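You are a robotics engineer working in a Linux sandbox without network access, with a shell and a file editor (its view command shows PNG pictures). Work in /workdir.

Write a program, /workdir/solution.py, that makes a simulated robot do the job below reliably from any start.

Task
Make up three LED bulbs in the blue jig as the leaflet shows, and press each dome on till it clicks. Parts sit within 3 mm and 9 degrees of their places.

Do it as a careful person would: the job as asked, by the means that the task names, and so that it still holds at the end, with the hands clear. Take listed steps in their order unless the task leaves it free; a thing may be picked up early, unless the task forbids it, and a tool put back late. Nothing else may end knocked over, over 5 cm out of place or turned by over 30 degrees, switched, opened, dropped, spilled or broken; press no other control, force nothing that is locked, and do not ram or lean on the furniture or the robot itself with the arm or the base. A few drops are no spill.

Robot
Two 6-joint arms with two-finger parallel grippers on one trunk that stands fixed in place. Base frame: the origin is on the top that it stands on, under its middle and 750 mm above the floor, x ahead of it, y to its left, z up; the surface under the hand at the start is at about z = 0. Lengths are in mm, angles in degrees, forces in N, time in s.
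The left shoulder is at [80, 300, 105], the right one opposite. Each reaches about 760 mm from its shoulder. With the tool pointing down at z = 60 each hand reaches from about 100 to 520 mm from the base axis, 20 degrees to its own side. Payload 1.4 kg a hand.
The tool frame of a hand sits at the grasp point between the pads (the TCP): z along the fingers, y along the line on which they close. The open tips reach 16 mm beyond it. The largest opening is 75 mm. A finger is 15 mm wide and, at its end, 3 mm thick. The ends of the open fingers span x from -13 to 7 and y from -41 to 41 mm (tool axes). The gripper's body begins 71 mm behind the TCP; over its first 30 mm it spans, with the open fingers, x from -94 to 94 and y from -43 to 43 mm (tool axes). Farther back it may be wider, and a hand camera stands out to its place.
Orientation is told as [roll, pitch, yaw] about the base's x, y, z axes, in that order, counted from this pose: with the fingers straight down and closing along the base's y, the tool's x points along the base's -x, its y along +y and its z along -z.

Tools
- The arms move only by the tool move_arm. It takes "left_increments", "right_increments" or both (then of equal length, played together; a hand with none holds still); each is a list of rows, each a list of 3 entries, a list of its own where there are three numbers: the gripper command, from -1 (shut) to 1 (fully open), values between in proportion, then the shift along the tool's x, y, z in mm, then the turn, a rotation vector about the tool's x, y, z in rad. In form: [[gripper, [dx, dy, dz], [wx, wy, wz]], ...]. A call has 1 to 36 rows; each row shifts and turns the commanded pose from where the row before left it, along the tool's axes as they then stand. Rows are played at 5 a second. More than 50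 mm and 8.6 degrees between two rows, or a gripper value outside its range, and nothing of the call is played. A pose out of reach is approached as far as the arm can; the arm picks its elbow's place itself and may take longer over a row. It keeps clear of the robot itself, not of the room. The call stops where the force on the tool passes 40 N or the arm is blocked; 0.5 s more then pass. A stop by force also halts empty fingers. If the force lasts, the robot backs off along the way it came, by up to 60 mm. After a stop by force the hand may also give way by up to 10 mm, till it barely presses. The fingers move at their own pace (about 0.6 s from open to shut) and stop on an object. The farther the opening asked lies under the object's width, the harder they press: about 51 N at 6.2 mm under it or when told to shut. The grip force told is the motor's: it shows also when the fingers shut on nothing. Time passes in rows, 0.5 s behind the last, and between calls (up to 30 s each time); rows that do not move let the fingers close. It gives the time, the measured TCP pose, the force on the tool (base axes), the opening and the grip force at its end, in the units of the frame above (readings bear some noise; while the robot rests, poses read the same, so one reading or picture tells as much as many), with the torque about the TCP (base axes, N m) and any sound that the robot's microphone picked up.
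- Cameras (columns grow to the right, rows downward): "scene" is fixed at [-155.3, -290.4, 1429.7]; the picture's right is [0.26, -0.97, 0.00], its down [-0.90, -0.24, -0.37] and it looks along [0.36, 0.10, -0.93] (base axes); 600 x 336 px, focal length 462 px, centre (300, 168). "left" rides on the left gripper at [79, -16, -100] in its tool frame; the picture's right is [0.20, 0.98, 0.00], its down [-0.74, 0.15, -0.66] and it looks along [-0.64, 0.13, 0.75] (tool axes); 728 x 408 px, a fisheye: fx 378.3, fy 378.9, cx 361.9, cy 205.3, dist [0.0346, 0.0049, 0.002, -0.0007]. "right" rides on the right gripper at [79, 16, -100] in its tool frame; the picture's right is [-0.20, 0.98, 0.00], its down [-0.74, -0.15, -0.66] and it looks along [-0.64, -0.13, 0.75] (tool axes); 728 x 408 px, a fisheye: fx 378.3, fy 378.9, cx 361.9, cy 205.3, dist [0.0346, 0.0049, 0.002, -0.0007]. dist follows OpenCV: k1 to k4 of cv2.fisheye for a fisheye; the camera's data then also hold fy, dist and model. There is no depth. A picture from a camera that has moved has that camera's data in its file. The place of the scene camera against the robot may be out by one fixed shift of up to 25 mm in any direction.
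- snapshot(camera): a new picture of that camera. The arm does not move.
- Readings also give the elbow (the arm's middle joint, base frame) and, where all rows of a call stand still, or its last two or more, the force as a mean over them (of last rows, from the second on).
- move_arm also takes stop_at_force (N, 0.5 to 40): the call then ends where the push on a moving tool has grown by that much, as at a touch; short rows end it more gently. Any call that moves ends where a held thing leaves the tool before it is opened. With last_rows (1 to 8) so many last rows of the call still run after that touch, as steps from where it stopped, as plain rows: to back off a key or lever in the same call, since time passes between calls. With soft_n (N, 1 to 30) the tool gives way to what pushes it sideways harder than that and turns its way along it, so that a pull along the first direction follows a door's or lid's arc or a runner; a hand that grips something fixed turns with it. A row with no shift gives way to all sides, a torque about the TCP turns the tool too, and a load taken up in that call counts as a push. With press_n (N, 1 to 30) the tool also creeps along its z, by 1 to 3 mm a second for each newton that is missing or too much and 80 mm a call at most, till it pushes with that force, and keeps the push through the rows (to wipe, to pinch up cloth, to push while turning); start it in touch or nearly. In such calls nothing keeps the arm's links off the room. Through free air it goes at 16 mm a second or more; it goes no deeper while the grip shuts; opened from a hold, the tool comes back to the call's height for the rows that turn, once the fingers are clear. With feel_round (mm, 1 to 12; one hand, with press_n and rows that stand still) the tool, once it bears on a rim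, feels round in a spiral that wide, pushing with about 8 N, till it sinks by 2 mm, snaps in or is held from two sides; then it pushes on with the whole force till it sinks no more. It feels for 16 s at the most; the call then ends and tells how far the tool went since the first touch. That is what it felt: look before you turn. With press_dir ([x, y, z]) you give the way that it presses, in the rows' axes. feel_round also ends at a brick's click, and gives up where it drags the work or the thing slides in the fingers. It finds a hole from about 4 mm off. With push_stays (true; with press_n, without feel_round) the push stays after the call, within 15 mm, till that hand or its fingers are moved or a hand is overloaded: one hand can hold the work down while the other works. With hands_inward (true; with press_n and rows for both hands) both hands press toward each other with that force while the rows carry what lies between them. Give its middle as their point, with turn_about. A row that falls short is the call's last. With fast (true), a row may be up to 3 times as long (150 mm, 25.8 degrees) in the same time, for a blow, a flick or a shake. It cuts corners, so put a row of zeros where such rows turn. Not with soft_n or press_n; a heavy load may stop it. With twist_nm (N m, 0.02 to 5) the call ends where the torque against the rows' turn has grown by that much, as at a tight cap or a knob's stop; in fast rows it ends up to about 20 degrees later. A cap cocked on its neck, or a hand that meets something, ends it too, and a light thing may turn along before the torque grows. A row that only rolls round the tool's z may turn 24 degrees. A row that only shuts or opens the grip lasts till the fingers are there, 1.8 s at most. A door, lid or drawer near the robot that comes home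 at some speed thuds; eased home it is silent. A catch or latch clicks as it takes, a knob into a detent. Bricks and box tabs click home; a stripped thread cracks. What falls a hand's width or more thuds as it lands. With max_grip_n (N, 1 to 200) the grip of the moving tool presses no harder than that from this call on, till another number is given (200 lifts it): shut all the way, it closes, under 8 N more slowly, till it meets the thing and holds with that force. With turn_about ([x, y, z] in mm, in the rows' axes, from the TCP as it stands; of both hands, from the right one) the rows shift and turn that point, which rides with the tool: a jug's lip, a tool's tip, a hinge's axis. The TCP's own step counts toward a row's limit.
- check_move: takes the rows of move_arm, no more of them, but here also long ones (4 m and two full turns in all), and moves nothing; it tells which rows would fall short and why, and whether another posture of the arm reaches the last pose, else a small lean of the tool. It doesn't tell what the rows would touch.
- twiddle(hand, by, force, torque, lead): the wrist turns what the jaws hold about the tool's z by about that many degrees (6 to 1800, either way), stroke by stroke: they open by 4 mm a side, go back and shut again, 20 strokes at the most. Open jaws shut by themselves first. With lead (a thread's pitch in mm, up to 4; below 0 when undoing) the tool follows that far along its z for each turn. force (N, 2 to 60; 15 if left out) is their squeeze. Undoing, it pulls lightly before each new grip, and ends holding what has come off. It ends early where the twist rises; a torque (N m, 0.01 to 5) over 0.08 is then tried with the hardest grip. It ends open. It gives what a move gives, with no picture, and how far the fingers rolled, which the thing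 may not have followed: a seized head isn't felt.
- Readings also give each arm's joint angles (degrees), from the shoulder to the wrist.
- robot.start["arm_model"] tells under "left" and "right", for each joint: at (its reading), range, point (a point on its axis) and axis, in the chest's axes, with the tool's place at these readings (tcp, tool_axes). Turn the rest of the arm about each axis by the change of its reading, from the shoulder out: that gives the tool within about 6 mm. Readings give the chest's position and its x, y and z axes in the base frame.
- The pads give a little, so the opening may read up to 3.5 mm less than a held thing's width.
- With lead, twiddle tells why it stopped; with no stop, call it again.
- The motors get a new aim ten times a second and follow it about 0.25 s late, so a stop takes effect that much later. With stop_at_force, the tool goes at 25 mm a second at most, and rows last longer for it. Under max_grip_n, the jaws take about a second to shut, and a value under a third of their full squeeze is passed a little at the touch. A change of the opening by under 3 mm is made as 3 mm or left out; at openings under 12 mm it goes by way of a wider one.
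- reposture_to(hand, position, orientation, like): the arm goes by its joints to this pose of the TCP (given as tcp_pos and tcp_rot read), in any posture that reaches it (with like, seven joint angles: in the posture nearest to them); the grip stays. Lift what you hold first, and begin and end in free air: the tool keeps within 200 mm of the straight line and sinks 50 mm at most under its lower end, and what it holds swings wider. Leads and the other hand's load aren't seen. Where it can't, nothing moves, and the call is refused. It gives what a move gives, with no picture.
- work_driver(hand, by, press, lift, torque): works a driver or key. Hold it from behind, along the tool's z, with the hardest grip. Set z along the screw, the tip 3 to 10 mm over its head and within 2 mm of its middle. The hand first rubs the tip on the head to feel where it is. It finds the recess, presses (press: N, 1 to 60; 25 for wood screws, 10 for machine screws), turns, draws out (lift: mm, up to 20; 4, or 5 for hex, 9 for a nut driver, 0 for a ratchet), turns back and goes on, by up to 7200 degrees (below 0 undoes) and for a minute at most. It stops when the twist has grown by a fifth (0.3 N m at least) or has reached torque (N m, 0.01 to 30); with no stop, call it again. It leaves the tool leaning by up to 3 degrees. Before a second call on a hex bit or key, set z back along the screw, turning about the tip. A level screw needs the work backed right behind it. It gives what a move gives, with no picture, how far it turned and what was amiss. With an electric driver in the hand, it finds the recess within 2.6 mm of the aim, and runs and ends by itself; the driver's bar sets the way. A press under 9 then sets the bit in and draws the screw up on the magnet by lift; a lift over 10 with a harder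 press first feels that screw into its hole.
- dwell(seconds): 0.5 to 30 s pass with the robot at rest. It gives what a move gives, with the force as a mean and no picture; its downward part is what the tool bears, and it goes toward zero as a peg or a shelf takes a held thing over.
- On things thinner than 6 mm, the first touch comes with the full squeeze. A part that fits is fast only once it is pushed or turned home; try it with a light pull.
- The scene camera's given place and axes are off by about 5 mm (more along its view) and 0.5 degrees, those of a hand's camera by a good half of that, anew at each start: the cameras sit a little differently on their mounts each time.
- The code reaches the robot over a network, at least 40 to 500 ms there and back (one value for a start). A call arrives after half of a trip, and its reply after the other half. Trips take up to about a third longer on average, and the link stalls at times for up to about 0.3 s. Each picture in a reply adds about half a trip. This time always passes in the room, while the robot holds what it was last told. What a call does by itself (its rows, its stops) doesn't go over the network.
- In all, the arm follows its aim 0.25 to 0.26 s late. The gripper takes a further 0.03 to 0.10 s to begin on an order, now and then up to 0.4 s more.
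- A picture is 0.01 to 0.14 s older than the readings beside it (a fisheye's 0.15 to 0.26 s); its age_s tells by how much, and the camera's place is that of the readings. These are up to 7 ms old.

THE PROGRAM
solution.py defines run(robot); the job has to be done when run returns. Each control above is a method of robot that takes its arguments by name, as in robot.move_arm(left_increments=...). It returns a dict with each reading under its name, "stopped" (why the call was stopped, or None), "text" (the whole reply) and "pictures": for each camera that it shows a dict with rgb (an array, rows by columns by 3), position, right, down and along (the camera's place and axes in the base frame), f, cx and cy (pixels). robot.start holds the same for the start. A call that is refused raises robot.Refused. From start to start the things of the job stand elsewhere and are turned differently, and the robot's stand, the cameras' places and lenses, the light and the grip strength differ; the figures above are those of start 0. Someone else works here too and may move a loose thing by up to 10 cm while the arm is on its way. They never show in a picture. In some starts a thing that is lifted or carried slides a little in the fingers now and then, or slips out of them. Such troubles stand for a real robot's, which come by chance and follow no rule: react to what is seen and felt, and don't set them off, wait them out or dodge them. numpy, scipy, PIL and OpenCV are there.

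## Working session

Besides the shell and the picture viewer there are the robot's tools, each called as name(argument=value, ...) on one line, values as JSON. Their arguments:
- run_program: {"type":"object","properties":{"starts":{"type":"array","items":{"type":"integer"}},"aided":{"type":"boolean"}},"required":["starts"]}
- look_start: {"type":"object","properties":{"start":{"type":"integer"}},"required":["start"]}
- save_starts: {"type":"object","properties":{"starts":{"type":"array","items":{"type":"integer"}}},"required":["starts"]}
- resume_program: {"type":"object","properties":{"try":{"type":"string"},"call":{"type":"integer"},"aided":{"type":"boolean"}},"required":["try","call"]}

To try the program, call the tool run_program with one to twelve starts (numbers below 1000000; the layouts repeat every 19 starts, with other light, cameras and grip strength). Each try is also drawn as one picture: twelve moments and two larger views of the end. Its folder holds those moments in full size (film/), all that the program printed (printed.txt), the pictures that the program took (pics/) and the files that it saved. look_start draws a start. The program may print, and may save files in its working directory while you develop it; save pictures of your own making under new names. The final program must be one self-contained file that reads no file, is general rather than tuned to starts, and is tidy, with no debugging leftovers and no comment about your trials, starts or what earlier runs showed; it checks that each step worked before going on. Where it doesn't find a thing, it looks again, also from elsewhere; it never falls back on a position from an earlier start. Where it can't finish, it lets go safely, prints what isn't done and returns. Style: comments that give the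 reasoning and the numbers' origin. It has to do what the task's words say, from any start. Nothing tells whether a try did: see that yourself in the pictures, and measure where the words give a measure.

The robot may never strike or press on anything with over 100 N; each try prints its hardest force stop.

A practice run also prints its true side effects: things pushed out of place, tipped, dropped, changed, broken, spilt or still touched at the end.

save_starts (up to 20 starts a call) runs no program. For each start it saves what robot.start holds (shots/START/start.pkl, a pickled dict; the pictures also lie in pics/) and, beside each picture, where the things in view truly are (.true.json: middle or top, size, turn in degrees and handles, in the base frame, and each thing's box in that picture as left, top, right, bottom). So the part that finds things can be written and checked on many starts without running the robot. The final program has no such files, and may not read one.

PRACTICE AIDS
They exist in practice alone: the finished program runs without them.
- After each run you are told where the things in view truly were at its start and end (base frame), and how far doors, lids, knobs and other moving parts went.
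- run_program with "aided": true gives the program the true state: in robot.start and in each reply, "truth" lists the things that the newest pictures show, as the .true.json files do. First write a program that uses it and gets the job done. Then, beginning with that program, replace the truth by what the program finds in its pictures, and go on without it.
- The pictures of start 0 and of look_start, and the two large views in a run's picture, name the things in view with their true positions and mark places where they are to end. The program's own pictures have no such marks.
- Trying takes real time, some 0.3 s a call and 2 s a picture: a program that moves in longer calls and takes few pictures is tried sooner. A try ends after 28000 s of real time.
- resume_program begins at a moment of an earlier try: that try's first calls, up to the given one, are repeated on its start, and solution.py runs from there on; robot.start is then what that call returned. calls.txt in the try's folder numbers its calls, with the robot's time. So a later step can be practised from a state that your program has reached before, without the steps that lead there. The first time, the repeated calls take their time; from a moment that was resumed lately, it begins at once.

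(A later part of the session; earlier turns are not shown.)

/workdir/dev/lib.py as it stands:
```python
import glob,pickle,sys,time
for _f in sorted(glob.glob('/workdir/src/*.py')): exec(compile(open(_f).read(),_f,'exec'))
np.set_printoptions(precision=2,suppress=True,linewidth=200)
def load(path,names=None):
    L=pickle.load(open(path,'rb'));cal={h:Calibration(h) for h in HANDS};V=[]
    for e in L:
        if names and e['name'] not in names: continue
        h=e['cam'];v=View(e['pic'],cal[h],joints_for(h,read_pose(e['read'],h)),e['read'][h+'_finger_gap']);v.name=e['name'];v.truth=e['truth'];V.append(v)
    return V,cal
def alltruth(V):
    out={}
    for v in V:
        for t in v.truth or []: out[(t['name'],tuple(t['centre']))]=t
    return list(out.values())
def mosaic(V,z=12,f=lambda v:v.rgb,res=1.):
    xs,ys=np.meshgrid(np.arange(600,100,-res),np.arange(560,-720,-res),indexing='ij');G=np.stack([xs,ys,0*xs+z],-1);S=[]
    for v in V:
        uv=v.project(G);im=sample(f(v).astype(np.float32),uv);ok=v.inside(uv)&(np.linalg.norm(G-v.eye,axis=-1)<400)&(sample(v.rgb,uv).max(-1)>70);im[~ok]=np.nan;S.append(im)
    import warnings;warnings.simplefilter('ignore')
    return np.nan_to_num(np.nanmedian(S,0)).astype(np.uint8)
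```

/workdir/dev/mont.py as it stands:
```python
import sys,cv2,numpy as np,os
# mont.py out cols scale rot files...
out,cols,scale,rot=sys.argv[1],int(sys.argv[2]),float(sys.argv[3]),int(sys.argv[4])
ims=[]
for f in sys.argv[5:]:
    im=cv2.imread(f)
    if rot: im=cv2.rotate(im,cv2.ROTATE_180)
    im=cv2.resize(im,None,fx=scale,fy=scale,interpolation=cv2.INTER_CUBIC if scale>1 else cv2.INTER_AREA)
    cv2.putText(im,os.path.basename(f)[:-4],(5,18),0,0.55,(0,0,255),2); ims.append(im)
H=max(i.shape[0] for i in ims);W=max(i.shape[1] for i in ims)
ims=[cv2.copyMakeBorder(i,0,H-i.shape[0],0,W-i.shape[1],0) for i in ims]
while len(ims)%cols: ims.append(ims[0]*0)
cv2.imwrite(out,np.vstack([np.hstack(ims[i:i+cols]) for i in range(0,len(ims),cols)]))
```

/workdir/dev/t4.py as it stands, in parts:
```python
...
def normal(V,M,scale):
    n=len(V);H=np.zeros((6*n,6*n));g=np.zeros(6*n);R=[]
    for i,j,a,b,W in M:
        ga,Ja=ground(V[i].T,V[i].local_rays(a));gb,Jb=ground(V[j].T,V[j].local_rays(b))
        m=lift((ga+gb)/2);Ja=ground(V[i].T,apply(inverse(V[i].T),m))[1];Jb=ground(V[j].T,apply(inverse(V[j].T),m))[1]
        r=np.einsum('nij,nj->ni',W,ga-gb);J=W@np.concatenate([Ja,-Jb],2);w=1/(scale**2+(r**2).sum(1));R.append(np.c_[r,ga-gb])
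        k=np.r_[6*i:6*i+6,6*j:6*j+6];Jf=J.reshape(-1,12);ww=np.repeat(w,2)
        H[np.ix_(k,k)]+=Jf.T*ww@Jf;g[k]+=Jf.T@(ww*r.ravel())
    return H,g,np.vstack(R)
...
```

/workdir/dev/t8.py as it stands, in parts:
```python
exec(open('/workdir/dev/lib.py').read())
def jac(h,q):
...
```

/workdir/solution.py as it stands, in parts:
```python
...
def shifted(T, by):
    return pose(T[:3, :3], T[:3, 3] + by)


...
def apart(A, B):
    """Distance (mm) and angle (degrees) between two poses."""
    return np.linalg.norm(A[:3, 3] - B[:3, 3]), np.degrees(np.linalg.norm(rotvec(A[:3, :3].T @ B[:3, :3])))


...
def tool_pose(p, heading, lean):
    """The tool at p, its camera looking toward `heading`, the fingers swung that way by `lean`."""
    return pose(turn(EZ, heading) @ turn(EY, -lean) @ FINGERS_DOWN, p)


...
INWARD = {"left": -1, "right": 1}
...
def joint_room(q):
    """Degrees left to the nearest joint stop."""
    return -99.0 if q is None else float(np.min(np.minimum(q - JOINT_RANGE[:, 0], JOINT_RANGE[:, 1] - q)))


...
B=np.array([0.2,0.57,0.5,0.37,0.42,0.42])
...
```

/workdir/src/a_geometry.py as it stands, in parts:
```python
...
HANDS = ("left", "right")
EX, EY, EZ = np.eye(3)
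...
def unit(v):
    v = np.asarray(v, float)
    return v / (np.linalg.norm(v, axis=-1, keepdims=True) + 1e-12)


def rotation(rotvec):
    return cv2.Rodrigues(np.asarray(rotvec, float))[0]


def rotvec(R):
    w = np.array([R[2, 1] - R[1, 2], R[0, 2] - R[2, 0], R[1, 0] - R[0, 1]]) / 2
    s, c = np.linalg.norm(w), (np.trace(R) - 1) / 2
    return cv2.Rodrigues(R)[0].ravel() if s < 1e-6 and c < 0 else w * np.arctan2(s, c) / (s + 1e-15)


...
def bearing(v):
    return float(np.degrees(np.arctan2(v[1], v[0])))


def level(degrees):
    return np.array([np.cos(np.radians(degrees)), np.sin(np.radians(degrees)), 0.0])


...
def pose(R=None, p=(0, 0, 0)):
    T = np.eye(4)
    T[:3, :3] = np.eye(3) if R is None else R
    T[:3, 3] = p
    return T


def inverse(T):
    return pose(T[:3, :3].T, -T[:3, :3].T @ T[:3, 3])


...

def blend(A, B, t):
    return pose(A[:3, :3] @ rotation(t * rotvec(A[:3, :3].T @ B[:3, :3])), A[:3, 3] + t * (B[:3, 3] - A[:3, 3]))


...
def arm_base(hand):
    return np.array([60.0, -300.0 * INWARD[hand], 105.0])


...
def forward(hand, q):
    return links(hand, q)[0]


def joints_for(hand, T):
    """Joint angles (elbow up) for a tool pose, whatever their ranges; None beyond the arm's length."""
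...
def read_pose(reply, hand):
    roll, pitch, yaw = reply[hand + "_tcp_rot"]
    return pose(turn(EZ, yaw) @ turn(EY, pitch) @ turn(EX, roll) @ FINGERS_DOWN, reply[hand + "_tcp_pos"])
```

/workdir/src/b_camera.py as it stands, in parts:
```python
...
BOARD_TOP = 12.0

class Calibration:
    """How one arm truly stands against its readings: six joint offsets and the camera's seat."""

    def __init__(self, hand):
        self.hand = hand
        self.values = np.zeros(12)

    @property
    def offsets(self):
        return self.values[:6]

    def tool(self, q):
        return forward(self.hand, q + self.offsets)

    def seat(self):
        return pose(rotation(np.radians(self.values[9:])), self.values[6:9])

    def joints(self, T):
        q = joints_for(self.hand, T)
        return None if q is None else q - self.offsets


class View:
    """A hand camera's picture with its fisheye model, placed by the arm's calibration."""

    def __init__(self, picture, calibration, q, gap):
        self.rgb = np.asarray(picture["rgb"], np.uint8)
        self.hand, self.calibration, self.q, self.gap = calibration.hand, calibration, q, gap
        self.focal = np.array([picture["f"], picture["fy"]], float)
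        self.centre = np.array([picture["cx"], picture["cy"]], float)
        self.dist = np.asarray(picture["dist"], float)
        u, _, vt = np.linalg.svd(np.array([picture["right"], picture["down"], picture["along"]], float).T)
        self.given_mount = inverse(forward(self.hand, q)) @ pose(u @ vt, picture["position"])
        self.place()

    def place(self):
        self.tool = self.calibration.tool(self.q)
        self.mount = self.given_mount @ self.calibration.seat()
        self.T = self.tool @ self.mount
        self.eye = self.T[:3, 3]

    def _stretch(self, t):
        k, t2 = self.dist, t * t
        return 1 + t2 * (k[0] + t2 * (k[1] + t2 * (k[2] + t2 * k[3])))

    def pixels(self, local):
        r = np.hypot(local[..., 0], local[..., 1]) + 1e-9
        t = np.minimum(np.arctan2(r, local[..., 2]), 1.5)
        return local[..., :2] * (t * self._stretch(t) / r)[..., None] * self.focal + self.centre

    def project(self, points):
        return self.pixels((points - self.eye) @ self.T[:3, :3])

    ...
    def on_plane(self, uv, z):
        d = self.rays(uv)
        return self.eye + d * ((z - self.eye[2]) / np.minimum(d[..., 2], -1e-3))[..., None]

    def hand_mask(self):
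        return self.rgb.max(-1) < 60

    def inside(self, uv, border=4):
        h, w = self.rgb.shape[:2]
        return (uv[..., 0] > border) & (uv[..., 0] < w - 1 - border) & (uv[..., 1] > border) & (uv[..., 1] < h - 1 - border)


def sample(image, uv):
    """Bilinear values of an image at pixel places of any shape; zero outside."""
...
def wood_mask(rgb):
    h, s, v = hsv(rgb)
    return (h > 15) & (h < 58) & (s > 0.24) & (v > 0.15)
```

```bash
cd /workdir; python3 - <<'EOF'
s=open('src/b_camera.py').read()
a=s.index('class Calibration:');b=s.index('    def _stretch(self, t):')
s=s[:a]+'''class Calibration:
    """How one arm truly stands against its readings: joint offsets, the foot's pose and the camera's seat."""

    # What is expected before any picture, and how far off that may be (degrees and mm, in the order of `values`).
    # The spreads are those stated for the robot; the feet lean back by most of a degree, as measured on the board.
    EXPECTED = np.array([0, 0.4, 0.5, 0, 0, 0, 0, 0, -2, 0, -0.85, 0, 0, 0, 0, 0, 0, 0])
    SPREAD = np.array([1.5, 0.7, 0.7, 3, 3, 3, 1, 1.5, 2, 0.2, 0.4, 0.01, 2, 2, 4, 0.25, 0.25, 0.25])

    def __init__(self, hand, start):
        self.hand = hand
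        self.given_mount = inverse(read_pose(start, hand)) @ camera_pose(start["pictures"][hand])
        self.set(self.EXPECTED.copy())

    def set(self, values):
        self.values = values
        self.foot = nudged(pose(p=arm_base(self.hand)), values[6:12]) @ pose(p=-arm_base(self.hand))
        self.mount = self.given_mount @ nudged(pose(), values[12:])

    def tool(self, q):
        return self.foot @ forward(self.hand, q + self.values[:6])

    def joints(self, T):
        q = joints_for(self.hand, inverse(self.foot) @ T)
        return None if q is None else q - self.values[:6]


def camera_pose(picture):
    u, _, vt = np.linalg.svd(np.array([picture["right"], picture["down"], picture["along"]], float).T)
    return pose(u @ vt, picture["position"])


class View:
    """A hand camera's picture with its fisheye model, placed by the arm's calibration and a nudge of its own."""

    def __init__(self, picture, calibration, q, gap):
        self.rgb = np.asarray(picture["rgb"], np.uint8)
        self.hand, self.calibration, self.q, self.gap = calibration.hand, calibration, q, gap
        self.focal = np.array([picture["f"], picture["fy"]], float)
        self.centre = np.array([picture["cx"], picture["cy"]], float)
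        self.dist = np.asarray(picture["dist"], float)
        self.nudge = np.zeros(6)
        self.place()

    def place(self):
        self.T = nudged(self.calibration.tool(self.q) @ self.calibration.mount, self.nudge)
        self.eye = self.T[:3, 3]

'''+s[b:]
open('src/b_camera.py','w').write(s)
s=open('src/a_geometry.py').read()
s=s.replace('''def blend(A''','''def nudged(T, by):
    """T shifted by by[:3] (mm) and turned about its own origin by the rotation vector by[3:] (degrees)."""
    return pose(rotation(np.radians(by[3:])) @ T[:3, :3], T[:3, 3] + by[:3])


def nudge_from(A, B):
    return np.r_[B[:3, 3] - A[:3, 3], np.degrees(rotvec(B[:3, :3] @ A[:3, :3].T))]


def blend(A''')
open('src/a_geometry.py','w').write(s)
EOF
cat > src/c_calibrate.py <<'EOF'
# -------------------------------------------------------- self-calibration
# The readings are off by some degrees at each joint. The board's grain is a plane of known height, so the
# right calibration is the one that makes all pictures of it agree. Merged into one map, the grain then tells
# where the camera is for every later picture.

GRAIN_STEP = 0.8  # mm per pixel of the top views, about what the cameras resolve from 250 mm
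PATCH = 16        # half the side of a patch of grain, in those pixels
READING_NOISE = np.array([0.35] * 3 + [0.08] * 3)  # mm and degrees that no calibration explains


class Grain:
    """Fine contrast of the wood as seen from straight above, how well each spot is seen, and the corner in pixels."""

    def __init__(self, detail, weight, corner):
        self.detail, self.weight, self.corner = detail, weight, corner
        self.whole = cv2.blur((weight > 0).astype(np.float32), (2 * PATCH + 1,) * 2) > 0.95

    def places(self, pixels):
        xy = GRAIN_STEP * (self.corner + np.asarray(pixels, float).reshape(-1, 2))
        return np.c_[xy, np.full(len(xy), BOARD_TOP)]


def grain_of(view):
    size = 704
    ahead = view.eye + 170 * level(bearing(view.T[:3, 2]))
    corner = np.round(ahead[:2] / GRAIN_STEP).astype(int) - size // 2
    coarse = np.arange(1.5, size, 4)
    grid = np.stack(np.broadcast_arrays(GRAIN_STEP * (corner[0] + coarse[None]), GRAIN_STEP * (corner[1] + coarse[:, None]), BOARD_TOP), -1)
    uv = cv2.resize(view.project(grid).astype(np.float32), (size, size))
    distance = cv2.resize(np.linalg.norm(grid - view.eye, axis=-1).astype(np.float32), (size, size))
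    footprint = distance ** 2 / float(view.eye[2] - BOARD_TOP) / float(view.focal[0])  # mm of board per pixel
    wood = cv2.erode((wood_mask(view.rgb) & ~view.hand_mask()).astype(np.uint8), np.ones((7, 7), np.uint8))
    mask = ((sample(wood, uv) > 0) & (footprint < 2.2) & view.inside(uv)).astype(np.float32)
    mask[:4] = mask[-4:] = mask[:, :4] = mask[:, -4:] = 0
    light = np.log(sample(cv2.GaussianBlur(view.rgb.astype(np.float32).mean(-1), (0, 0), 0.5), uv) + 5)
    # Shadows move with the arms; only the fine detail belongs to the wood.
    detail = (light - cv2.GaussianBlur(light * mask, (0, 0), 6) / (cv2.GaussianBlur(mask, (0, 0), 6) + 1e-3)) * mask
    return Grain(cv2.GaussianBlur(np.clip(detail, -0.14, 0.14), (0, 0), 0.8), mask / (0.5 + footprint) ** 3, corner)


def merged_grain(views):
    grains = [grain_of(view) for view in views]
    corner = np.min([g.corner for g in grains], 0)
    width, height = np.max([g.corner + len(g.detail) for g in grains], 0) - corner
    detail, weight = np.zeros((2, height, width), np.float32)
    for g in grains:
        x, y = g.corner - corner
        area = np.s_[y:y + len(g.detail), x:x + len(g.detail)]
        detail[area] += g.detail * g.weight
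        weight[area] += g.weight
    return Grain(detail / (weight + 1e-6), weight, corner)


def spot_matches(grains):
    """Like-looking spots in pairs of top views that may be tens of millimetres out."""
    sift, found = cv2.SIFT_create(nfeatures=900, contrastThreshold=0.01, edgeThreshold=14), []
    for g in grains:
        picture = np.clip(128 + 900 * g.detail, 0, 255).astype(np.uint8)
        spots = {k.pt: k.size for k in sift.detect(picture, cv2.erode((g.weight > 0).astype(np.uint8), np.ones((9, 9), np.uint8)))}
        spots, words = sift.compute(picture, [cv2.KeyPoint(x, y, max(size, 4.0), 0) for (x, y), size in spots.items()])
        found.append((g.places([k.pt for k in spots]), unit(np.sqrt(words))) if len(spots) > 9 else None)
    for i, j in zip(*np.triu_indices(len(grains), 1)):
        if found[i] is None or found[j] is None:
            continue
        (a, words_a), (b, words_b) = found[i], found[j]
        unlike = 2 - 2 * words_a @ words_b.T + 9 * (np.linalg.norm(a[:, None] - b, axis=-1) > 100)
        order = np.argsort(unlike, 1)[:, :2]
        best, second = np.take_along_axis(unlike, order, 1).T
        keep = (best < 0.65 * second) & (best < 1)
        a, b = a[keep], b[order[keep, 0]]
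        if len(a) >= 8:
            _, agree = cv2.estimateAffine2D(a[:, :2].copy(), b[:, :2].copy(), ransacReprojThreshold=3.0)
            if agree is not None and agree.sum() >= 8:
                agree = agree.ravel() > 0
                yield i, j, a[agree], b[agree], np.tile(np.eye(2), (agree.sum(), 1, 1))


def patch_spots(grain, count):
    spots = cv2.goodFeaturesToTrack(grain.detail, count, 0.02, 18, mask=grain.whole.astype(np.uint8), blockSize=15)
    return [] if spots is None else spots[:, 0].astype(int)


def patch_matches(grain, spots, other, reach):
    """Patches found again within `reach` pixels: both places, and a matrix that scales their misfit to its noise."""
    here, there, trust, edge = [], [], [], PATCH + reach
    for x, y in spots:
        u, v = (x, y) + grain.corner - other.corner
        if min(x, y, u, v) < edge or u >= other.whole.shape[1] - edge or v >= len(other.whole) - edge or not other.whole[v, u]:
            continue
        score = cv2.matchTemplate(other.detail[v - edge:v + edge + 1, u - edge:u + edge + 1],
                                  grain.detail[y - PATCH:y + PATCH + 1, x - PATCH:x + PATCH + 1], cv2.TM_CCOEFF_NORMED)
        _, best, _, (m, n) = cv2.minMaxLoc(score)
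        if best < 0.6 or min(m, n) == 0 or max(m, n) == 2 * reach:
            continue
        # The summit's curvature says how sure the match is: much less so along the grain than across it.
        s = score[n - 1:n + 2, m - 1:m + 2].astype(float)
        skew = (s[0, 2] + s[2, 0] - s[0, 0] - s[2, 2]) / 4
        curve = np.array([[2 * best - s[1, 0] - s[1, 2], skew], [skew, 2 * best - s[0, 1] - s[2, 1]]])
        if np.linalg.det(curve) > 1e-9:
            rest = np.linalg.solve(curve, [s[1, 2] - s[1, 0], s[2, 1] - s[0, 1]]) / 2
            if abs(rest).max() < 1.5:
                here.append([x, y])
                there.append(np.array([u + m, v + n]) - reach + rest)
                trust.append(5 * np.linalg.cholesky(curve / (1.05 - best)).T)
    return grain.places(here), other.places(there), np.reshape(trust, (-1, 2, 2))


def ground_slopes(view, points):
    """How the places on the board that a view sees move when its camera is nudged."""
    arm = points - view.eye
    flatten = np.eye(3)[:2] - (arm[:, :2] / arm[:, 2:])[:, :, None] * EZ
    return np.concatenate([flatten, np.radians(np.cross(arm[:, None], flatten))], 2)


def normal_equations(misfit, slopes, trust, scale):
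    """One Gauss-Newton step's terms with Cauchy weights, and the misfits in units of their noise."""
    r, J = np.einsum("nij,nj->ni", trust, misfit[:, :2]), trust @ slopes
    size = np.linalg.norm(r, axis=1)
    weighted = J / (scale ** 2 + size ** 2)[:, None, None]
    return np.einsum("nia,nib->ab", weighted, J), np.einsum("nia,ni->a", weighted, r), size


def adjust(views, calibrations, matches, scales):
    """Fits the calibrations and each view's nudge to the matches; returns how many good matches each view has."""
    matches = [(i, j, views[i].project(a), views[j].project(b), trust) for i, j, a, b, trust in matches if len(a) >= 3]
    count, size = len(views), len(Calibration.SPREAD)
    prior = np.r_[np.tile(READING_NOISE, count), np.tile(Calibration.SPREAD, 2)] ** -2.0
    for scale in scales:
        H, g, good = np.zeros((6 * count, 6 * count)), np.zeros(6 * count), np.zeros(count, int)
        for i, j, uv_a, uv_b, trust in matches:
            a, b = views[i].on_plane(uv_a, BOARD_TOP), views[j].on_plane(uv_b, BOARD_TOP)
            # Slopes taken at the common place, or shrinking the whole scene would pass for a better fit.
            slopes = np.concatenate([ground_slopes(views[i], (a + b) / 2), -ground_slopes(views[j], (a + b) / 2)], 2)
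            pair_H, pair_g, misfit = normal_equations(a - b, slopes, trust, scale)
            both = np.r_[6 * i:6 * i + 6, 6 * j:6 * j + 6]
            H[np.ix_(both, both)] += pair_H
            g[both] += pair_g
            good[[i, j]] += np.sum(misfit < 1.5)
        chain = np.eye(6 * count, len(prior))
        for h, calibration in enumerate(calibrations):
            values = calibration.values
            for k in range(size):
                calibration.set(values + 0.01 * np.eye(size)[k])
                for i, view in enumerate(views):
                    if view.calibration is calibration:
                        moved = nudged(calibration.tool(view.q) @ calibration.mount, view.nudge)
                        chain[6 * i:6 * i + 6, 6 * count + size * h + k] = nudge_from(view.T, moved) / 0.01
            calibration.set(values)
        x = np.concatenate([view.nudge for view in views] + [c.values - c.EXPECTED for c in calibrations])
        x -= np.linalg.solve(chain.T @ H @ chain + np.diag(prior), chain.T @ g + prior * x)
        for calibration, values in zip(calibrations, x[6 * count:].reshape(2, -1)):
            calibration.set(values + calibration.EXPECTED)
        for view, nudge in zip(views, x[:6 * count].reshape(-1, 6)):
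            view.nudge = nudge
            view.place()
    return good


def calibrate(views, calibrations):
    """Calibrates both arms on these pictures; returns how many good matches each picture has."""
    good = adjust(views, calibrations, spot_matches([grain_of(view) for view in views]), (20, 10, 5, 3, 2))
    for reach in (8, 4):
        grains = [grain_of(view) for view in views]
        spots = [patch_spots(grain, 90) for grain in grains]
        good = adjust(views, calibrations, [(i, j, *patch_matches(grains[i], spots[i], grains[j], reach))
                                            for i, j in zip(*np.triu_indices(len(views), 1))], (4, 2, 1))
    return good


def localise(view, board_grain):
    """Nudges a new view till its grain lies on the map; without enough grain it stays where the readings put it."""
    prior = (3 * READING_NOISE) ** -2.0
    for reach in (8, 3):
        grain = grain_of(view)
        here, there, trust = patch_matches(grain, patch_spots(grain, 150), board_grain, reach)
        if len(here) < 8:
            return
        uv = view.project(here)
        for scale in (8, 4, 2, 1):
            H, g, _ = normal_equations(view.on_plane(uv, BOARD_TOP) - there, ground_slopes(view, there), trust, scale)
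            view.nudge = view.nudge - np.linalg.solve(H + np.diag(prior), g + prior * view.nudge)
            view.place()

EOF
python3 - <<'EOF'
s=open('/workdir/dev/lib.py').read()
a=s.index('def load(');b=s.index('def alltruth')
s=s[:a]+'''PLAY=np.array([.15,.02,.03,.04,.04,.04])
def load(path,names=None):
    import re,os
    L=pickle.load(open(path,'rb'));st=pickle.load(open('/workdir/shots/%d/start.pkl'%int(re.search(r'start(\\d+)',path).group(1)),'rb'))
    cal={h:Calibration(h,st) for h in HANDS};V=[];prev={}
    for e in L:
        h=e['cam'];q=(joints_for(h,read_pose(e['read'],h))+joints_for(h,camera_pose(e['pic'])@inverse(cal[h].given_mount)))/2
        q0,p0=prev.get(h,(q,0));p=np.clip(p0-(q-q0),-PLAY,PLAY);prev[h]=(q,p)
        if names and e['name'] not in names: continue
        v=View(e['pic'],cal[h],q+p,e['read'][h+'_finger_gap']);v.name=e['name'];v.truth=e['truth'];V.append(v)
    return V,cal
def loadcal(run,names=None):
    V,cal=load(f'/workdir/runs/{run}/log.pkl');c,N=pickle.load(open(f'/workdir/runs/{run}/cal.pkl','rb'))
    for h in HANDS: cal[h].set(c[h])
    for v,n in zip(V,N): v.nudge=n;v.place()
    return [v for v in V if not names or v.name in names],cal
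'''+s[b:]
open('/workdir/dev/lib.py','w').write(s)
EOF
cat > dev/t2.py <<'EOF'
exec(open('/workdir/dev/lib.py').read())
for s in sys.argv[1:]:
    A,cal=load(f'runs/{s}/log.pkl');V=[v for v in A if v.name!='grip'];t=time.time()
    print(s,calibrate(V,list(cal.values())),time.time()-t)
    for h in HANDS: print(cal[h].values)
    print('nudge',np.std([v.nudge for v in V],0));G=merged_grain(V);t=time.time();D=[]
    for v in V[::2]:
        n=v.nudge;v.nudge=n*0;v.place();localise(v,G);D.append(v.nudge-n);v.nudge=n;v.place()
    print('localise',np.std(D,0),(time.time()-t)/len(D))
    for v in A:
        if v.name=='grip': v.place();localise(v,G)
    pickle.dump(({h:cal[h].values for h in HANDS},[v.nudge for v in A]),open(f'runs/{s}/cal.pkl','wb'))
    im=mosaic(V)[:,:,::-1].copy()
    for t in alltruth(V):
        x,y,z=t['centre']
        if 'job board' in t['name'] and z>0: cv2.rectangle(im,(int(560-y-440),int(600-x-155)),(int(560-y+440),int(600-x+155)),(0,0,255),1)
        elif z>0: cv2.circle(im,(int(560-y),int(600-x)),2,(0,0,255),-1)
    cv2.imwrite(f'v/m{s}.png',im)
EOF
export OMP_NUM_THREADS=1; (python3 dev/t2.py 006_start{1,2,5,6} 005_start0 > /tmp/o1 & python3 dev/t2.py 006_start{8,13,16,17} >/tmp/o2; wait) 2>&1; cat /tmp/o1 /tmp/o2
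```

```text
006_start1 [337   3 114 203 329 280 303 418 256 423 465 482 535 606 290 177   0   0   0 442 338 494 466 452 404 286 445 783 530 183] 19.362860441207886
[-0.3   0.15  0.6   1.51  0.85 -0.47  0.08 -2.85 -1.32  0.1  -0.55  0.   -2.78  2.18 -9.02 -0.39 -0.01  0.13]
[ 1.55  1.14  0.4   0.62  3.78 -3.66 -0.08  2.85 -5.43  0.02 -1.77  0.    0.46  0.97 -6.82  0.04  0.03 -0.03]
nudge [0.28 0.21 0.24 0.05 0.07 0.07]
localise [0.05 0.07 0.06 0.01 0.01 0.01] 0.11830142339070639
006_start2 [454   6  99  65 327 254 363 441 400 420 418 460 499 456 348 100   0  60  53 302 253 429 434 371 180 111 332 526 500 115] 17.840010166168213
[ 2.2   0.48  0.23 -3.68 -0.15  1.72 -0.19  2.51  0.14  0.1  -0.7  -0.   -0.14 -1.92 -3.32 -0.07 -0.06 -0.06]
[-2.32  0.73  0.35  2.2  -0.28  2.51  0.19 -2.51 -3.62  0.03 -1.12 -0.   -2.11  1.85 -1.65 -0.14 -0.29 -0.13]
nudge [0.19 0.27 0.25 0.08 0.09 0.07]
localise [0.06 0.22 0.08 0.05 0.02 0.03] 0.13152308464050294
006_start5 [370  13 142 202 378 317 371 439 344 353 379 514 521 468 364 278   0  86 147 418 363 469 490 425 327 162 465 521 678 288] 18.171188592910767
[-1.36  0.47  0.31  3.69 -0.64 -0.85  0.11  1.6  -5.36  0.25 -0.92  0.   -0.06  0.43 -4.46 -0.13  0.16  0.15]
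[ 0.91  0.26  0.94 -0.01 -1.16  1.02 -0.11 -1.6  -3.01  0.08 -0.87  0.    1.14 -0.36 -6.23 -0.41  0.1   0.04]
nudge [0.22 0.24 0.24 0.07 0.08 0.06]
localise [0.07 0.17 0.11 0.03 0.02 0.02] 0.12639384269714354
006_start6 [351  74 240 258 375 352 448 433 401 365 388 425 392 478 383  81  98 107 123 290 219 340 304 323  56  82  83  90  91  90] 14.98393702507019
[ 0.1   0.34  0.88 -0.56 -0.01  0.46  0.    0.57 -2.44  0.1  -0.91 -0.    0.37  1.91 -6.11 -0.01  0.23  0.18]
[ 0.06  0.62  0.25 -0.21  0.05  0.31 -0.   -0.57 -2.32  0.01 -1.02  0.    2.85  0.52 -2.26 -0.47 -0.05 -0.17]
nudge [0.14 0.3  0.15 0.07 0.07 0.04]
localise [0.09 0.14 0.09 0.02 0.01 0.01] 0.11189096768697103
005_start0 [1070  941  826  785  764  815  980 1086  952  569  842  900 1105 1193 1031  533  886 1176 1045  879 1003   92  550 1324  948  561  278   36  631  561  512  338  248  254  289 1278  376  492  312
  203  338  511  297  118  369  361  235  130  129   71  417  868 1114  667   41   95    1   30] 49.636924266815186
[ 1.82  0.71  0.47 -1.96 -2.97 -6.21 -0.17  2.59 -0.44 -0.02 -1.16 -0.    0.72 -1.03 -4.11 -0.07 -0.19 -0.14]
[-2.26  0.24  0.41  5.   -0.15  3.42  0.17 -2.59 -6.43 -0.   -0.7  -0.   -0.07  0.07 -3.89 -0.18 -0.16 -0.1 ]
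nudge [0.33 0.28 0.37 0.07 0.11 0.07]
localise [0.06 0.09 0.1  0.02 0.02 0.01] 0.11699197210114577
006_start8 [315  65 254 248 327 339 321 342 289 207 210 250 229 371 340 167  96 203 152 327 299  79 138 316 317 295 111 109 199 195] 18.597866535186768
[ 0.32  0.38 -0.68 -2.14 -0.85 -2.68 -0.02  0.01 -5.67  0.12 -1.14 -0.   -0.84  1.2  -3.8  -0.16 -0.14 -0.06]
[-0.1   0.15  0.32 -1.39  1.37 -0.58  0.02 -0.01 -0.71  0.14 -0.5  -0.    4.36 -1.23 -4.73 -0.08  0.08 -0.14]
nudge [0.5  0.48 0.27 0.18 0.09 0.08]
localise [0.44 0.57 0.17 0.21 0.07 0.06] 0.11708327929178873
006_start13 [316  53 270 280 322 355 423 541 369 454 455 486 592 568 560 153 203 201 184 323 295 578 672 554 312 161 503 734 815 464] 19.576122283935547
[ 0.14  0.52  0.3   1.4   0.48 -4.04  0.03 -1.82 -1.44 -0.   -0.86 -0.    1.32  3.84  4.79  0.11  0.09  0.05]
[ 0.55  0.82  0.01  1.59  2.06  0.27 -0.03  1.82 -2.55  0.2  -1.09  0.    2.07 -1.43 -8.17 -0.14 -0.08 -0.17]
nudge [0.25 0.3  0.22 0.08 0.08 0.07]
localise [0.06 0.1  0.08 0.02 0.02 0.01] 0.14301827748616536
006_start16 [388 101 279 267 402 377 432 411 326 237 388 485 510 544 543 166 159 191 183 345 312 156 172 248 436 408 368 393 463   0] 17.97824788093567
[ 0.82  0.63  0.35 -0.36  1.01 -1.56 -0.05 -0.18 -1.66  0.05 -1.17 -0.    0.93  2.69 -0.63 -0.14  0.11  0.07]
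[-0.47  0.13  0.68  1.56  1.32  3.5   0.05  0.18 -2.67  0.16 -0.48 -0.    0.56 -0.57  0.61  0.08 -0.06 -0.05]
nudge [0.39 0.5  0.34 0.18 0.1  0.1 ]
localise [0.36 0.44 0.22 0.22 0.06 0.02] 0.1338961124420166
006_start17 [383  45  52  37 233 333 430 366 422 434 403 408 553 545 215 327   0   3  55 411 322 350 406 325 356 373 491 463 538 193] 18.142390489578247
[ 0.72  0.7   0.21  0.97  0.59  1.29 -0.08 -1.17 -1.16  0.11 -1.01 -0.    1.45  0.96 -1.51  0.    0.01 -0.07]
[-1.21 -0.13  0.53  2.3  -0.57 -4.18  0.08  1.17 -6.03  0.06 -0.61 -0.    1.72  2.46 -8.82 -0.24  0.02 -0.1 ]
nudge [0.47 0.3  0.31 0.09 0.09 0.11]
localise [0.19 0.16 0.3  0.03 0.06 0.02] 0.1389417012532552
```

```bash
cd /workdir; python3 dev/mont.py v/a.png 1 1 0 v/m006_start1.png v/m006_start16.png v/m005_start0.png
```

```text
(no output)
```

View /workdir/v/a.png

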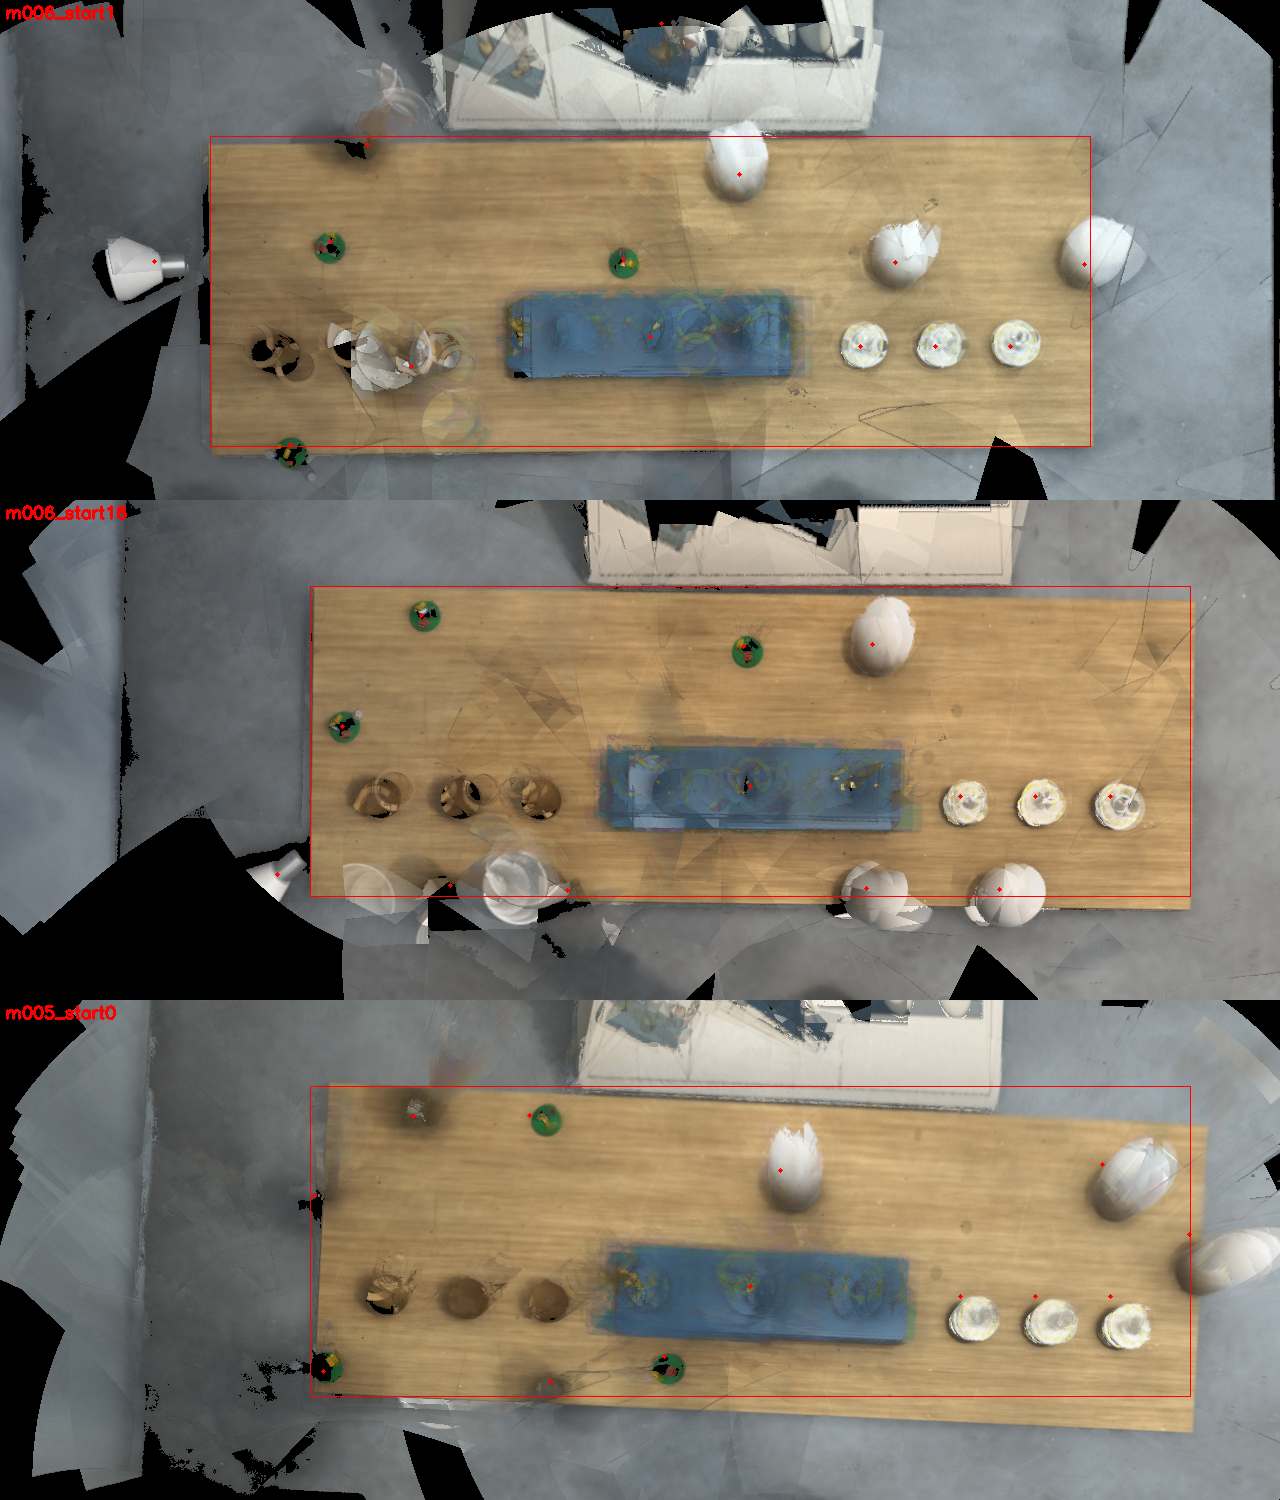

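```bash
cd /workdir; cat > src/f_arm.py <<'EOF'
# ------------------------------------------------------------------ motion

FRICTION_LAG = np.array([0.2, 0.57, 0.5, 0.37, 0.42, 0.42])  # degrees by which a moving joint trails its command
GEAR_PLAY = np.array([0.15, 0.02, 0.03, 0.04, 0.04, 0.04])   # degrees by which a link trails its motor
FULL_GAP = 75.0


class Mishap(Exception):
    """A step did not go as planned; the job looks again and tries anew."""


class Arm:
    """Moves one arm in true coordinates: calibration, friction and gear play are allowed for here."""

    def __init__(self, robot, hand):
        self.robot, self.hand = robot, hand
        self.calibration = Calibration(hand, robot.start)
        self.lead, self.play, self.correction = np.zeros(6), np.zeros(6), pose()
        self.command = read_pose(robot.start, hand)
        self.q = joints_for(hand, self.command)
        self.opening = FULL_GAP
        self.take(robot.start)

    def take(self, reply):
        q = joints_for(self.hand, read_pose(reply, self.hand))
        q = self.q if q is None else q
        self.play = np.clip(self.play - (q - self.q), -GEAR_PLAY, GEAR_PLAY)
        self.q, self.reply, self.gap = q, reply, reply[self.hand + "_finger_gap"]

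    @property
    def tool(self):
        return self.correction @ self.calibration.tool(self.q + self.play)

    def joints(self, T):
        return self.calibration.joints(inverse(self.correction) @ T)

    def send(self, commands, **options):
        """Plays commanded joint angles, one a row. Returns why the robot stopped short, if it did."""
        rows, at = [], self.command
        for q in commands:
            goal = forward(self.hand, q)
            distance, degrees = apart(at, goal)
            parts = int(max(distance / 48, degrees / 8.3)) + 1
            for T in [blend(at, goal, k / parts) for k in range(1, parts + 1)]:
                step, at = inverse(at) @ T, T
                rows.append([2 * self.opening / FULL_GAP - 1, step[:3, 3].tolist(), rotvec(step[:3, :3]).tolist()])
        for first in range(0, len(rows), 36):
            try:
                self.take(self.robot.move_arm(**{self.hand + "_increments": rows[first:first + 36]}, **options))
                trouble = self.reply["stopped"] or next((key for key in self.reply if "out of reach" in key), None)
            except self.robot.Refused as refusal:
                trouble = str(refusal)
            if trouble:
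                self.command, self.lead = forward(self.hand, self.q), np.zeros(6)
                return trouble
        self.command = at
        return None

    def follow(self, path, rest=1):
        """Moves freely through joint angles, with each command led by what friction will hold it back."""
        commands, before, play = [], self.q + self.play, self.play
        for q in path:
            self.lead = np.clip(self.lead + 6 * (q - before), -FRICTION_LAG, FRICTION_LAG)
            play, before = np.clip(play - 3 * (q - before), -GEAR_PLAY, GEAR_PLAY), q
            commands.append(q - play + self.lead)
        trouble = self.send(commands + commands[-1:] * rest)
        # Increments count from a command that cannot be read; at rest in free air it is the reading plus the lead.
        self.command = forward(self.hand, self.q + self.lead)
        if trouble:
            raise Mishap(trouble)

    def line(self, T, pace):
        """Joint angles along the straight way to T, `pace` mm a row."""
        distance, degrees = apart(self.tool, T)
        count = int(max(distance, 5 * degrees) / pace) + 1
        path = [self.joints(blend(self.tool, T, k / count)) for k in range(1, count + 1)]
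        if min(map(joint_room, path)) < 0:
            raise Mishap("out of reach")
        return path

    def go(self, T, pace=15.0, within=None):
        """Straight to T; with `within` (mm), what is left over is made good."""
        self.follow(self.line(T, pace))
        for _ in range(3 if within else 0):
            if apart(self.tool, T)[0] < within:
                break
            self.follow(self.line(T, pace))

    def swing(self, stations, pace=35.0):
        """Through these joint angles by even turns of all joints, starting and ending gently."""
        self.correction = pose()
        stations = np.array([self.q + self.play] + list(stations))
        poses = [forward(self.hand, q) for q in stations]
        lengths = [max(apart(A, B)[0], 5 * apart(A, B)[1], 5 * abs(b - a).max(), 1e-3)
                   for A, B, a, b in zip(poses, poses[1:], stations, stations[1:])]
        along = np.r_[0, np.cumsum(lengths)]
        speeds = np.r_[0.3, 0.7, np.ones(int(along[-1] / pace)), 0.7, 0.3]
        self.follow(np.array([np.interp(np.cumsum(speeds) / speeds.sum() * along[-1], along, q) for q in stations.T]).T)

    def grip(self, opening, force=200):
        self.opening = opening
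        self.send([joints_for(self.hand, self.command)] * 5, max_grip_n=force)

    def look(self, board_grain=None):
        picture = self.robot.snapshot(camera=self.hand)["pictures"][self.hand]
        # The camera's given place is a second reading of the joints, with noise of its own.
        again = joints_for(self.hand, camera_pose(picture) @ inverse(self.calibration.given_mount))
        view = View(picture, self.calibration, (self.q if again is None else (self.q + again) / 2) + self.play, self.gap)
        if board_grain is not None:
            localise(view, board_grain)
            self.correction = view.T @ inverse(self.calibration.tool(self.q + self.play) @ self.calibration.mount)
        return view

EOF
cat > dev/hooks.py <<'EOF'

# ---- development hooks
import pickle
np.set_printoptions(precision=2,suppress=True,linewidth=200)
VIEWS=[];LOG=[]
_look=Arm.look
def _l(self,*a,**k):
    v=_look(self,*a,**k);v.name=getattr(self,'tag','');v.index=len(VIEWS);VIEWS.append(v);return v
Arm.look=_l
def dump(**extra):
    pickle.dump(dict(views=[dict(rgb=v.rgb,hand=v.hand,q=v.q,gap=v.gap,nudge=v.nudge,name=v.name,T=v.T,focal=v.focal,centre=v.centre,dist=v.dist) for v in VIEWS],
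        cal={v.hand:(v.calibration.values,v.calibration.given_mount) for v in VIEWS},log=LOG,**extra),open('views.pkl','wb'))
EOF
cat >> dev/lib.py <<'EOF'
def views_of(run):
    D=pickle.load(open(f'/workdir/runs/{run}/views.pkl','rb'));cal={}
    for h,(x,m) in D['cal'].items():
        c=cal[h]=Calibration.__new__(Calibration);c.hand=h;c.given_mount=m;c.set(x)
    V=[]
    for i,d in enumerate(D['views']):
        v=View(dict(rgb=d['rgb'],f=d['focal'][0],fy=d['focal'][1],cx=d['centre'][0],cy=d['centre'][1],dist=d['dist']),cal[d['hand']],d['q'],d['gap']);v.nudge=d['nudge'];v.place();v.name=d['name'];v.index=i;V.append(v)
    return V,cal,D
def tile(ims,cols,out='/workdir/v/a.png'):
    H=max(i.shape[0] for i in ims);W=max(i.shape[1] for i in ims)
    ims=[cv2.copyMakeBorder(i,0,H-i.shape[0],0,W-i.shape[1],0) for i in ims]
    while len(ims)%cols: ims.append(ims[0]*0)
    cv2.imwrite(out,np.vstack([np.hstack(ims[i:i+cols]) for i in range(0,len(ims),cols)])[:,:,::-1])
def zoom(v,c=None,half=None,size=400,marks=(),label='',gamma=True):
    """crop round pixel c, turned upright; marks: list of (uv array, colour)"""
    if c is None: k=size/728;M=np.array([[-k,0,727*k],[0,-k,407*k]]);sz=(size,int(408*k))
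    else: k=size/(2*half);M=np.array([[-k,0,size/2+k*c[0]],[0,-k,size/2+k*c[1]]]);sz=(size,size)
    im=cv2.warpAffine(v.rgb if k>=1 else cv2.GaussianBlur(v.rgb,(0,0),.4/k),M,sz,flags=cv2.INTER_CUBIC)
    if gamma: g=np.log(0.5)/np.log(max(np.mean(im[im>0]) if im.any() else 99,5)/255);im=(255*(im/255.)**min(g,1)).astype(np.uint8)
    for uv,col in marks:
        for p in np.reshape(uv,(-1,2))@M[:,:2].T+M[:,2]:
            if np.isfinite(p).all() and abs(p).max()<5000: cv2.circle(im,tuple(np.round(p*16).astype(int).tolist()),14,col,-1,cv2.LINE_AA,4)
    cv2.putText(im,str(label),(4,16),0,.5,(255,0,0),1,cv2.LINE_AA);return im
EOF
cat > dev/e1.py <<'EOF'
BOTH=[(330,0,150,0,8),(210,-10,140,-5,0),(240,0,140,80,0),(330,50,130,60,12),(240,110,140,-75,0),(190,170,140,30,3),(250,260,150,50,7),(340,230,160,20,15),(370,190,135,-40,14),(300,150,115,10,25),(370,40,150,-65,12)]
OUT=[(350,-180,150,-20,10),(230,-220,140,-50,3),(240,-130,140,60,0)]
def survey(arms):
    V=[]
    for a in arms[::-1]:
        s=INWARD[a.hand];a.tag='survey'
        for x,y,z,h,l in (OUT if s>0 else [])+BOTH:
            q=a.joints(tool_pose([x,s*(y-300),z],s*h,l))
            if joint_room(q)<2: print('skip',a.hand,x,y);continue
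            try: a.swing([q])
            except Mishap as e: print('mishap',x,y,e)
            V.append(a.look())
        a.swing([a.joints(tool_pose([260,-s*310,190],0,0))])
    print(calibrate(V,[a.calibration for a in arms]))
    for a in arms: print(a.calibration.values)
    return V
def run(robot):
    L,R=arms=[Arm(robot,h) for h in HANDS];V=survey(arms);G=merged_grain(V)
    R.swing([R.joints(tool_pose([400,-330,80],0,25))]);R.tag='settle'
    for k in range(3):
        p=robot.snapshot(camera='right')['pictures']['right'];print('read',read_pose(R.reply,'right')[:3,3],(camera_pose(p)@inverse(R.calibration.given_mount))[:3,3]);R.take(robot.dwell(seconds=.6))
    R.grip(0);v=R.look(G);print('nudge',v.nudge)
    R.go(tool_pose([400,-330,36],0,25),within=1);v=R.look(G);print('nudge',v.nudge,R.tool[:3,3])
    def rec(tag):
        r=robot.dwell(seconds=.6);R.take(r);c=joints_for('right',R.command);LOG.append((tag,c,R.q,r['right_mean force'],r['right_torque'],R.tool));print(tag,c-R.q,r['right_mean force'],r['right_torque'],R.tool[:3,3])
    for k in range(12):
        print(R.send([joints_for('right',shifted(R.command,-2.5*EZ))]*2),end=' ');rec('down')
    c=joints_for('right',R.command)
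    for j in range(6):
        for d in(1,-1):
            R.send([c+d*np.eye(6)[j]*[.7,.7,.7,2,2,4][j]]*2);rec(f'j{j}')
    R.go(tool_pose([400,-330,120],0,25));R.grip(75)
    L.swing([L.joints(tool_pose([260,190,240],-85,28))]);L.tag='hand'
    for h,l in((0,0),(45,0),(90,0),(-45,0)):
        R.swing([R.joints(tool_pose([300,-60,115],h,l))])
        for g in(75,0):
            R.grip(g);R.tag='own';R.look(G);LOG.append(('hand',len(VIEWS),R.tool,R.gap));L.look(G)
    R.grip(75);dump()
EOF
cat > dev/build.sh <<'EOF'
#!/bin/bash
# build.sh [experiment file]: solution.py from src (+ hooks + experiment)
cd /workdir; cat src/*.py > solution.py
if [ -n "$1" ]; then cat dev/hooks.py "$@" >> solution.py; fi
python3 -c "import ast;ast.parse(open('/workdir/solution.py').read())"; wc -l solution.py
EOF
chmod +x dev/build.sh; dev/build.sh dev/e1.py
```

```text
624 solution.py
```

run_program(starts=[0], aided=true)

```text
start 0: the program crashed; ended at 51 s after 29 calls; force stops 0; side effects: none; picture: runs/008_start0/film.png
truly, at the start (base frame, mm): bulb housing middle [219.0, 10.0, 45.0], turned -36.0 degrees; green driver board middle [485.0, 31.0, 26.0], turned -47.0 degrees; yellow-dotted lamp plate middle [304.0, -400.0, 26.0], turned -90.0 degrees; bulb housing middle [484.0, 147.0, 45.0], turned 123.0 degrees; green driver board middle [244.0, -104.0, 26.0], turned -107.0 degrees; yellow-dotted lamp plate middle [304.0, -475.0, 26.0], turned -90.0 degrees; bulb housing middle [405.0, 246.0, 45.0], turned 159.0 degrees; green driver board middle [229.0, 237.0, 26.0], turned 66.0 degrees; yellow-dotted lamp plate middle [304.0, -550.0, 26.0], turned -90.0 degrees; opal dome middle [430.0, -220.0, 35.0], turned -148.0 degrees; opal dome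 middle [436.0, -542.0, 35.0], turned 166.0 degrees; opal dome middle [366.0, -629.0, 35.0], turned 64.0 degrees; bulb job board middle [359.0, -190.0, 19.0], turned -90.0 degrees; blue bulb jig middle [314.0, -190.0, 35.0], turned -90.0 degrees; bulb leaflet middle [626.0, -209.0, 133.0], turned -90.0 degrees
truly, at the end (base frame, mm): bulb housing middle [219.0, 10.0, 45.0], turned -36.0 degrees; green driver board middle [485.0, 31.0, 26.0], turned -47.0 degrees; yellow-dotted lamp plate middle [304.0, -400.0, 26.0], turned -90.0 degrees; bulb housing middle [484.0, 147.0, 45.0], turned 123.0 degrees; green driver board middle [244.0, -104.0, 26.0], turned -107.0 degrees; yellow-dotted lamp plate middle [304.0, -475.0, 26.0], turned -90.0 degrees; bulb housing middle [405.0, 246.0, 45.0], turned 159.0 degrees; green driver board middle [229.0, 237.0, 26.0], turned 66.0 degrees; yellow-dotted lamp plate middle [304.0, -550.0, 26.0], turned -90.0 degrees; opal dome middle [430.0, -220.0, 35.0], turned -148.0 degrees; opal dome middle [436.0, -542.0, 35.0], turned 166.0 degrees; opal dome middle [366.0, -629.0, 35.0], turned 64.0 degrees; blue bulb jig middle [314.0, -190.0, 35.0], turned -90.0 degrees; bulb job board middle [359.0, -190.0, 19.0], turned -90.0 degrees; bulb leaflet middle [626.0, -209.0, 133.0], turned -90.0 degrees
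Traceback (most recent call last):
  File "solution.py", line 604, in run
    L,R=arms=[Arm(robot,h) for h in HANDS];V=survey(arms);G=merged_grain(V)
                                             ~~~~~~^^^^^^
  File "solution.py", line 599, in survey
    a.swing([a.joints(tool_pose([260,-s*310,190],0,0))])
    ~~~~~~~^^^^^^^^^^^^^^^^^^^^^^^^^^^^^^^^^^^^^^^^^^^^^
  File "solution.py", line 559, in swing
    self.follow(np.array([np.interp(np.cumsum(speeds) / speeds.sum() * along[-1], along, q) for q in stations.T]).T)
    ~~~~~~~~~~~^^^^^^^^^^^^^^^^^^^^^^^^^^^^^^^^^^^^^^^^^^^^^^^^^^^^^^^^^^^^^^^^^^^^^^^^^^^^^^^^^^^^^^^^^^^^^^^^^^^^^
  File "solution.py", line 531, in follow
    raise Mishap(trouble)
<run_path>.Mishap: right hand out of reach, approached as far as the arm can
```

```bash
cd /workdir; cat runs/008_start0/printed.txt | head; python3 - <<'EOF'
exec(open('/workdir/dev/lib.py').read())
for z in (100,130,160,190,220):
    print(z,[ (r,[l for l in range(-30,40,2) if joint_room(joints_for('right',tool_pose([60+r,-300,z],0,l)))>2][:1]) for r in (100,140,200,260,320,380)])
for x,y,z,h,l in [(330,0,150,0,8),(210,-10,140,-5,0),(240,0,140,80,0),(330,50,130,60,12),(240,110,140,-75,0),(190,170,140,30,3),(250,260,150,50,7),(340,230,160,20,15),(370,190,135,-40,14),(300,150,115,10,25),(370,40,150,-65,12),(350,-180,150,-20,10),(230,-220,140,-50,3),(240,-130,140,60,0),(260,-10,190,0,0)]:
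    q=joints_for('right',tool_pose([x,y-300,z],h,l));print(x,y,z,h,l,q,round(joint_room(q)))
EOF
```

```text
Traceback (most recent call last):
  File "solution.py", line 604, in run
    L,R=arms=[Arm(robot,h) for h in HANDS];V=survey(arms);G=merged_grain(V)
                                             ~~~~~~^^^^^^
  File "solution.py", line 599, in survey
    a.swing([a.joints(tool_pose([260,-s*310,190],0,0))])
100 [(100, [-26]), (140, [-26]), (200, [-22]), (260, [-16]), (320, [-10]), (380, [-2])]
130 [(100, [-6]), (140, [-12]), (200, [-12]), (260, [-8]), (320, [-4]), (380, [2])]
160 [(100, [12]), (140, [2]), (200, [-2]), (260, [-2]), (320, [2]), (380, [8])]
190 [(100, [24]), (140, [14]), (200, [6]), (260, [6]), (320, [8]), (380, [12])]
220 [(100, [32]), (140, [24]), (200, [16]), (260, [14]), (320, [14]), (380, [18])]
330 0 150 0 8 [ 0.    1.99 96.03 73.98 90.    0.  ] 14
210 -10 140 -5 0 [ -4.08 -16.93 115.52  81.41  90.     0.92] 7
240 0 140 80 0 [ 13.   -17.32 115.79  81.53  90.   -67.  ] 6
330 50 130 60 12 [ 11.81  -0.52 102.9   69.56  81.08 -47.56] 18
240 110 140 -75 0 [ 19.43 -15.03 114.17  80.86  90.    94.43] 7
190 170 140 30 3 [ 49.45  -6.21 106.6   76.78  91.    19.43] 11
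250 260 150 50 7 [53.58 14.56 81.61 76.85 90.44  3.56] 11
340 230 160 20 15 [39.43 16.66 76.63 72.53 94.94 18.81] 15
370 190 135 -40 14 [ 31.14  19.38  78.3   77.71 103.23  70.6 ] 10
300 150 115 10 25 [ 34.57  -9.98 116.59  50.4  100.12  22.5 ] 38
370 40 150 -65 12 [  5.89   8.63  88.39  79.   101.33  70.49] 9
350 -180 150 -20 10 [-31.35  16.09  79.54  74.56  88.04 -11.18] 13
230 -220 140 -50 3 [-52.05   8.2   91.93  76.87  89.89  -2.04] 11
240 -130 140 60 0 [-24.46 -10.88 110.99  79.89  90.   -84.46] 8
260 -10 190 0 0 [-2.35 -4.4  93.92 90.49 90.   -2.35] -2
```

```bash
cd /workdir; sed -i 's/tool_pose(\[260,-s\*310,190\],0,0)/tool_pose([260,-s*310,180],0,14)/' dev/e1.py; dev/build.sh dev/e1.py
```

```text
624 solution.py
```

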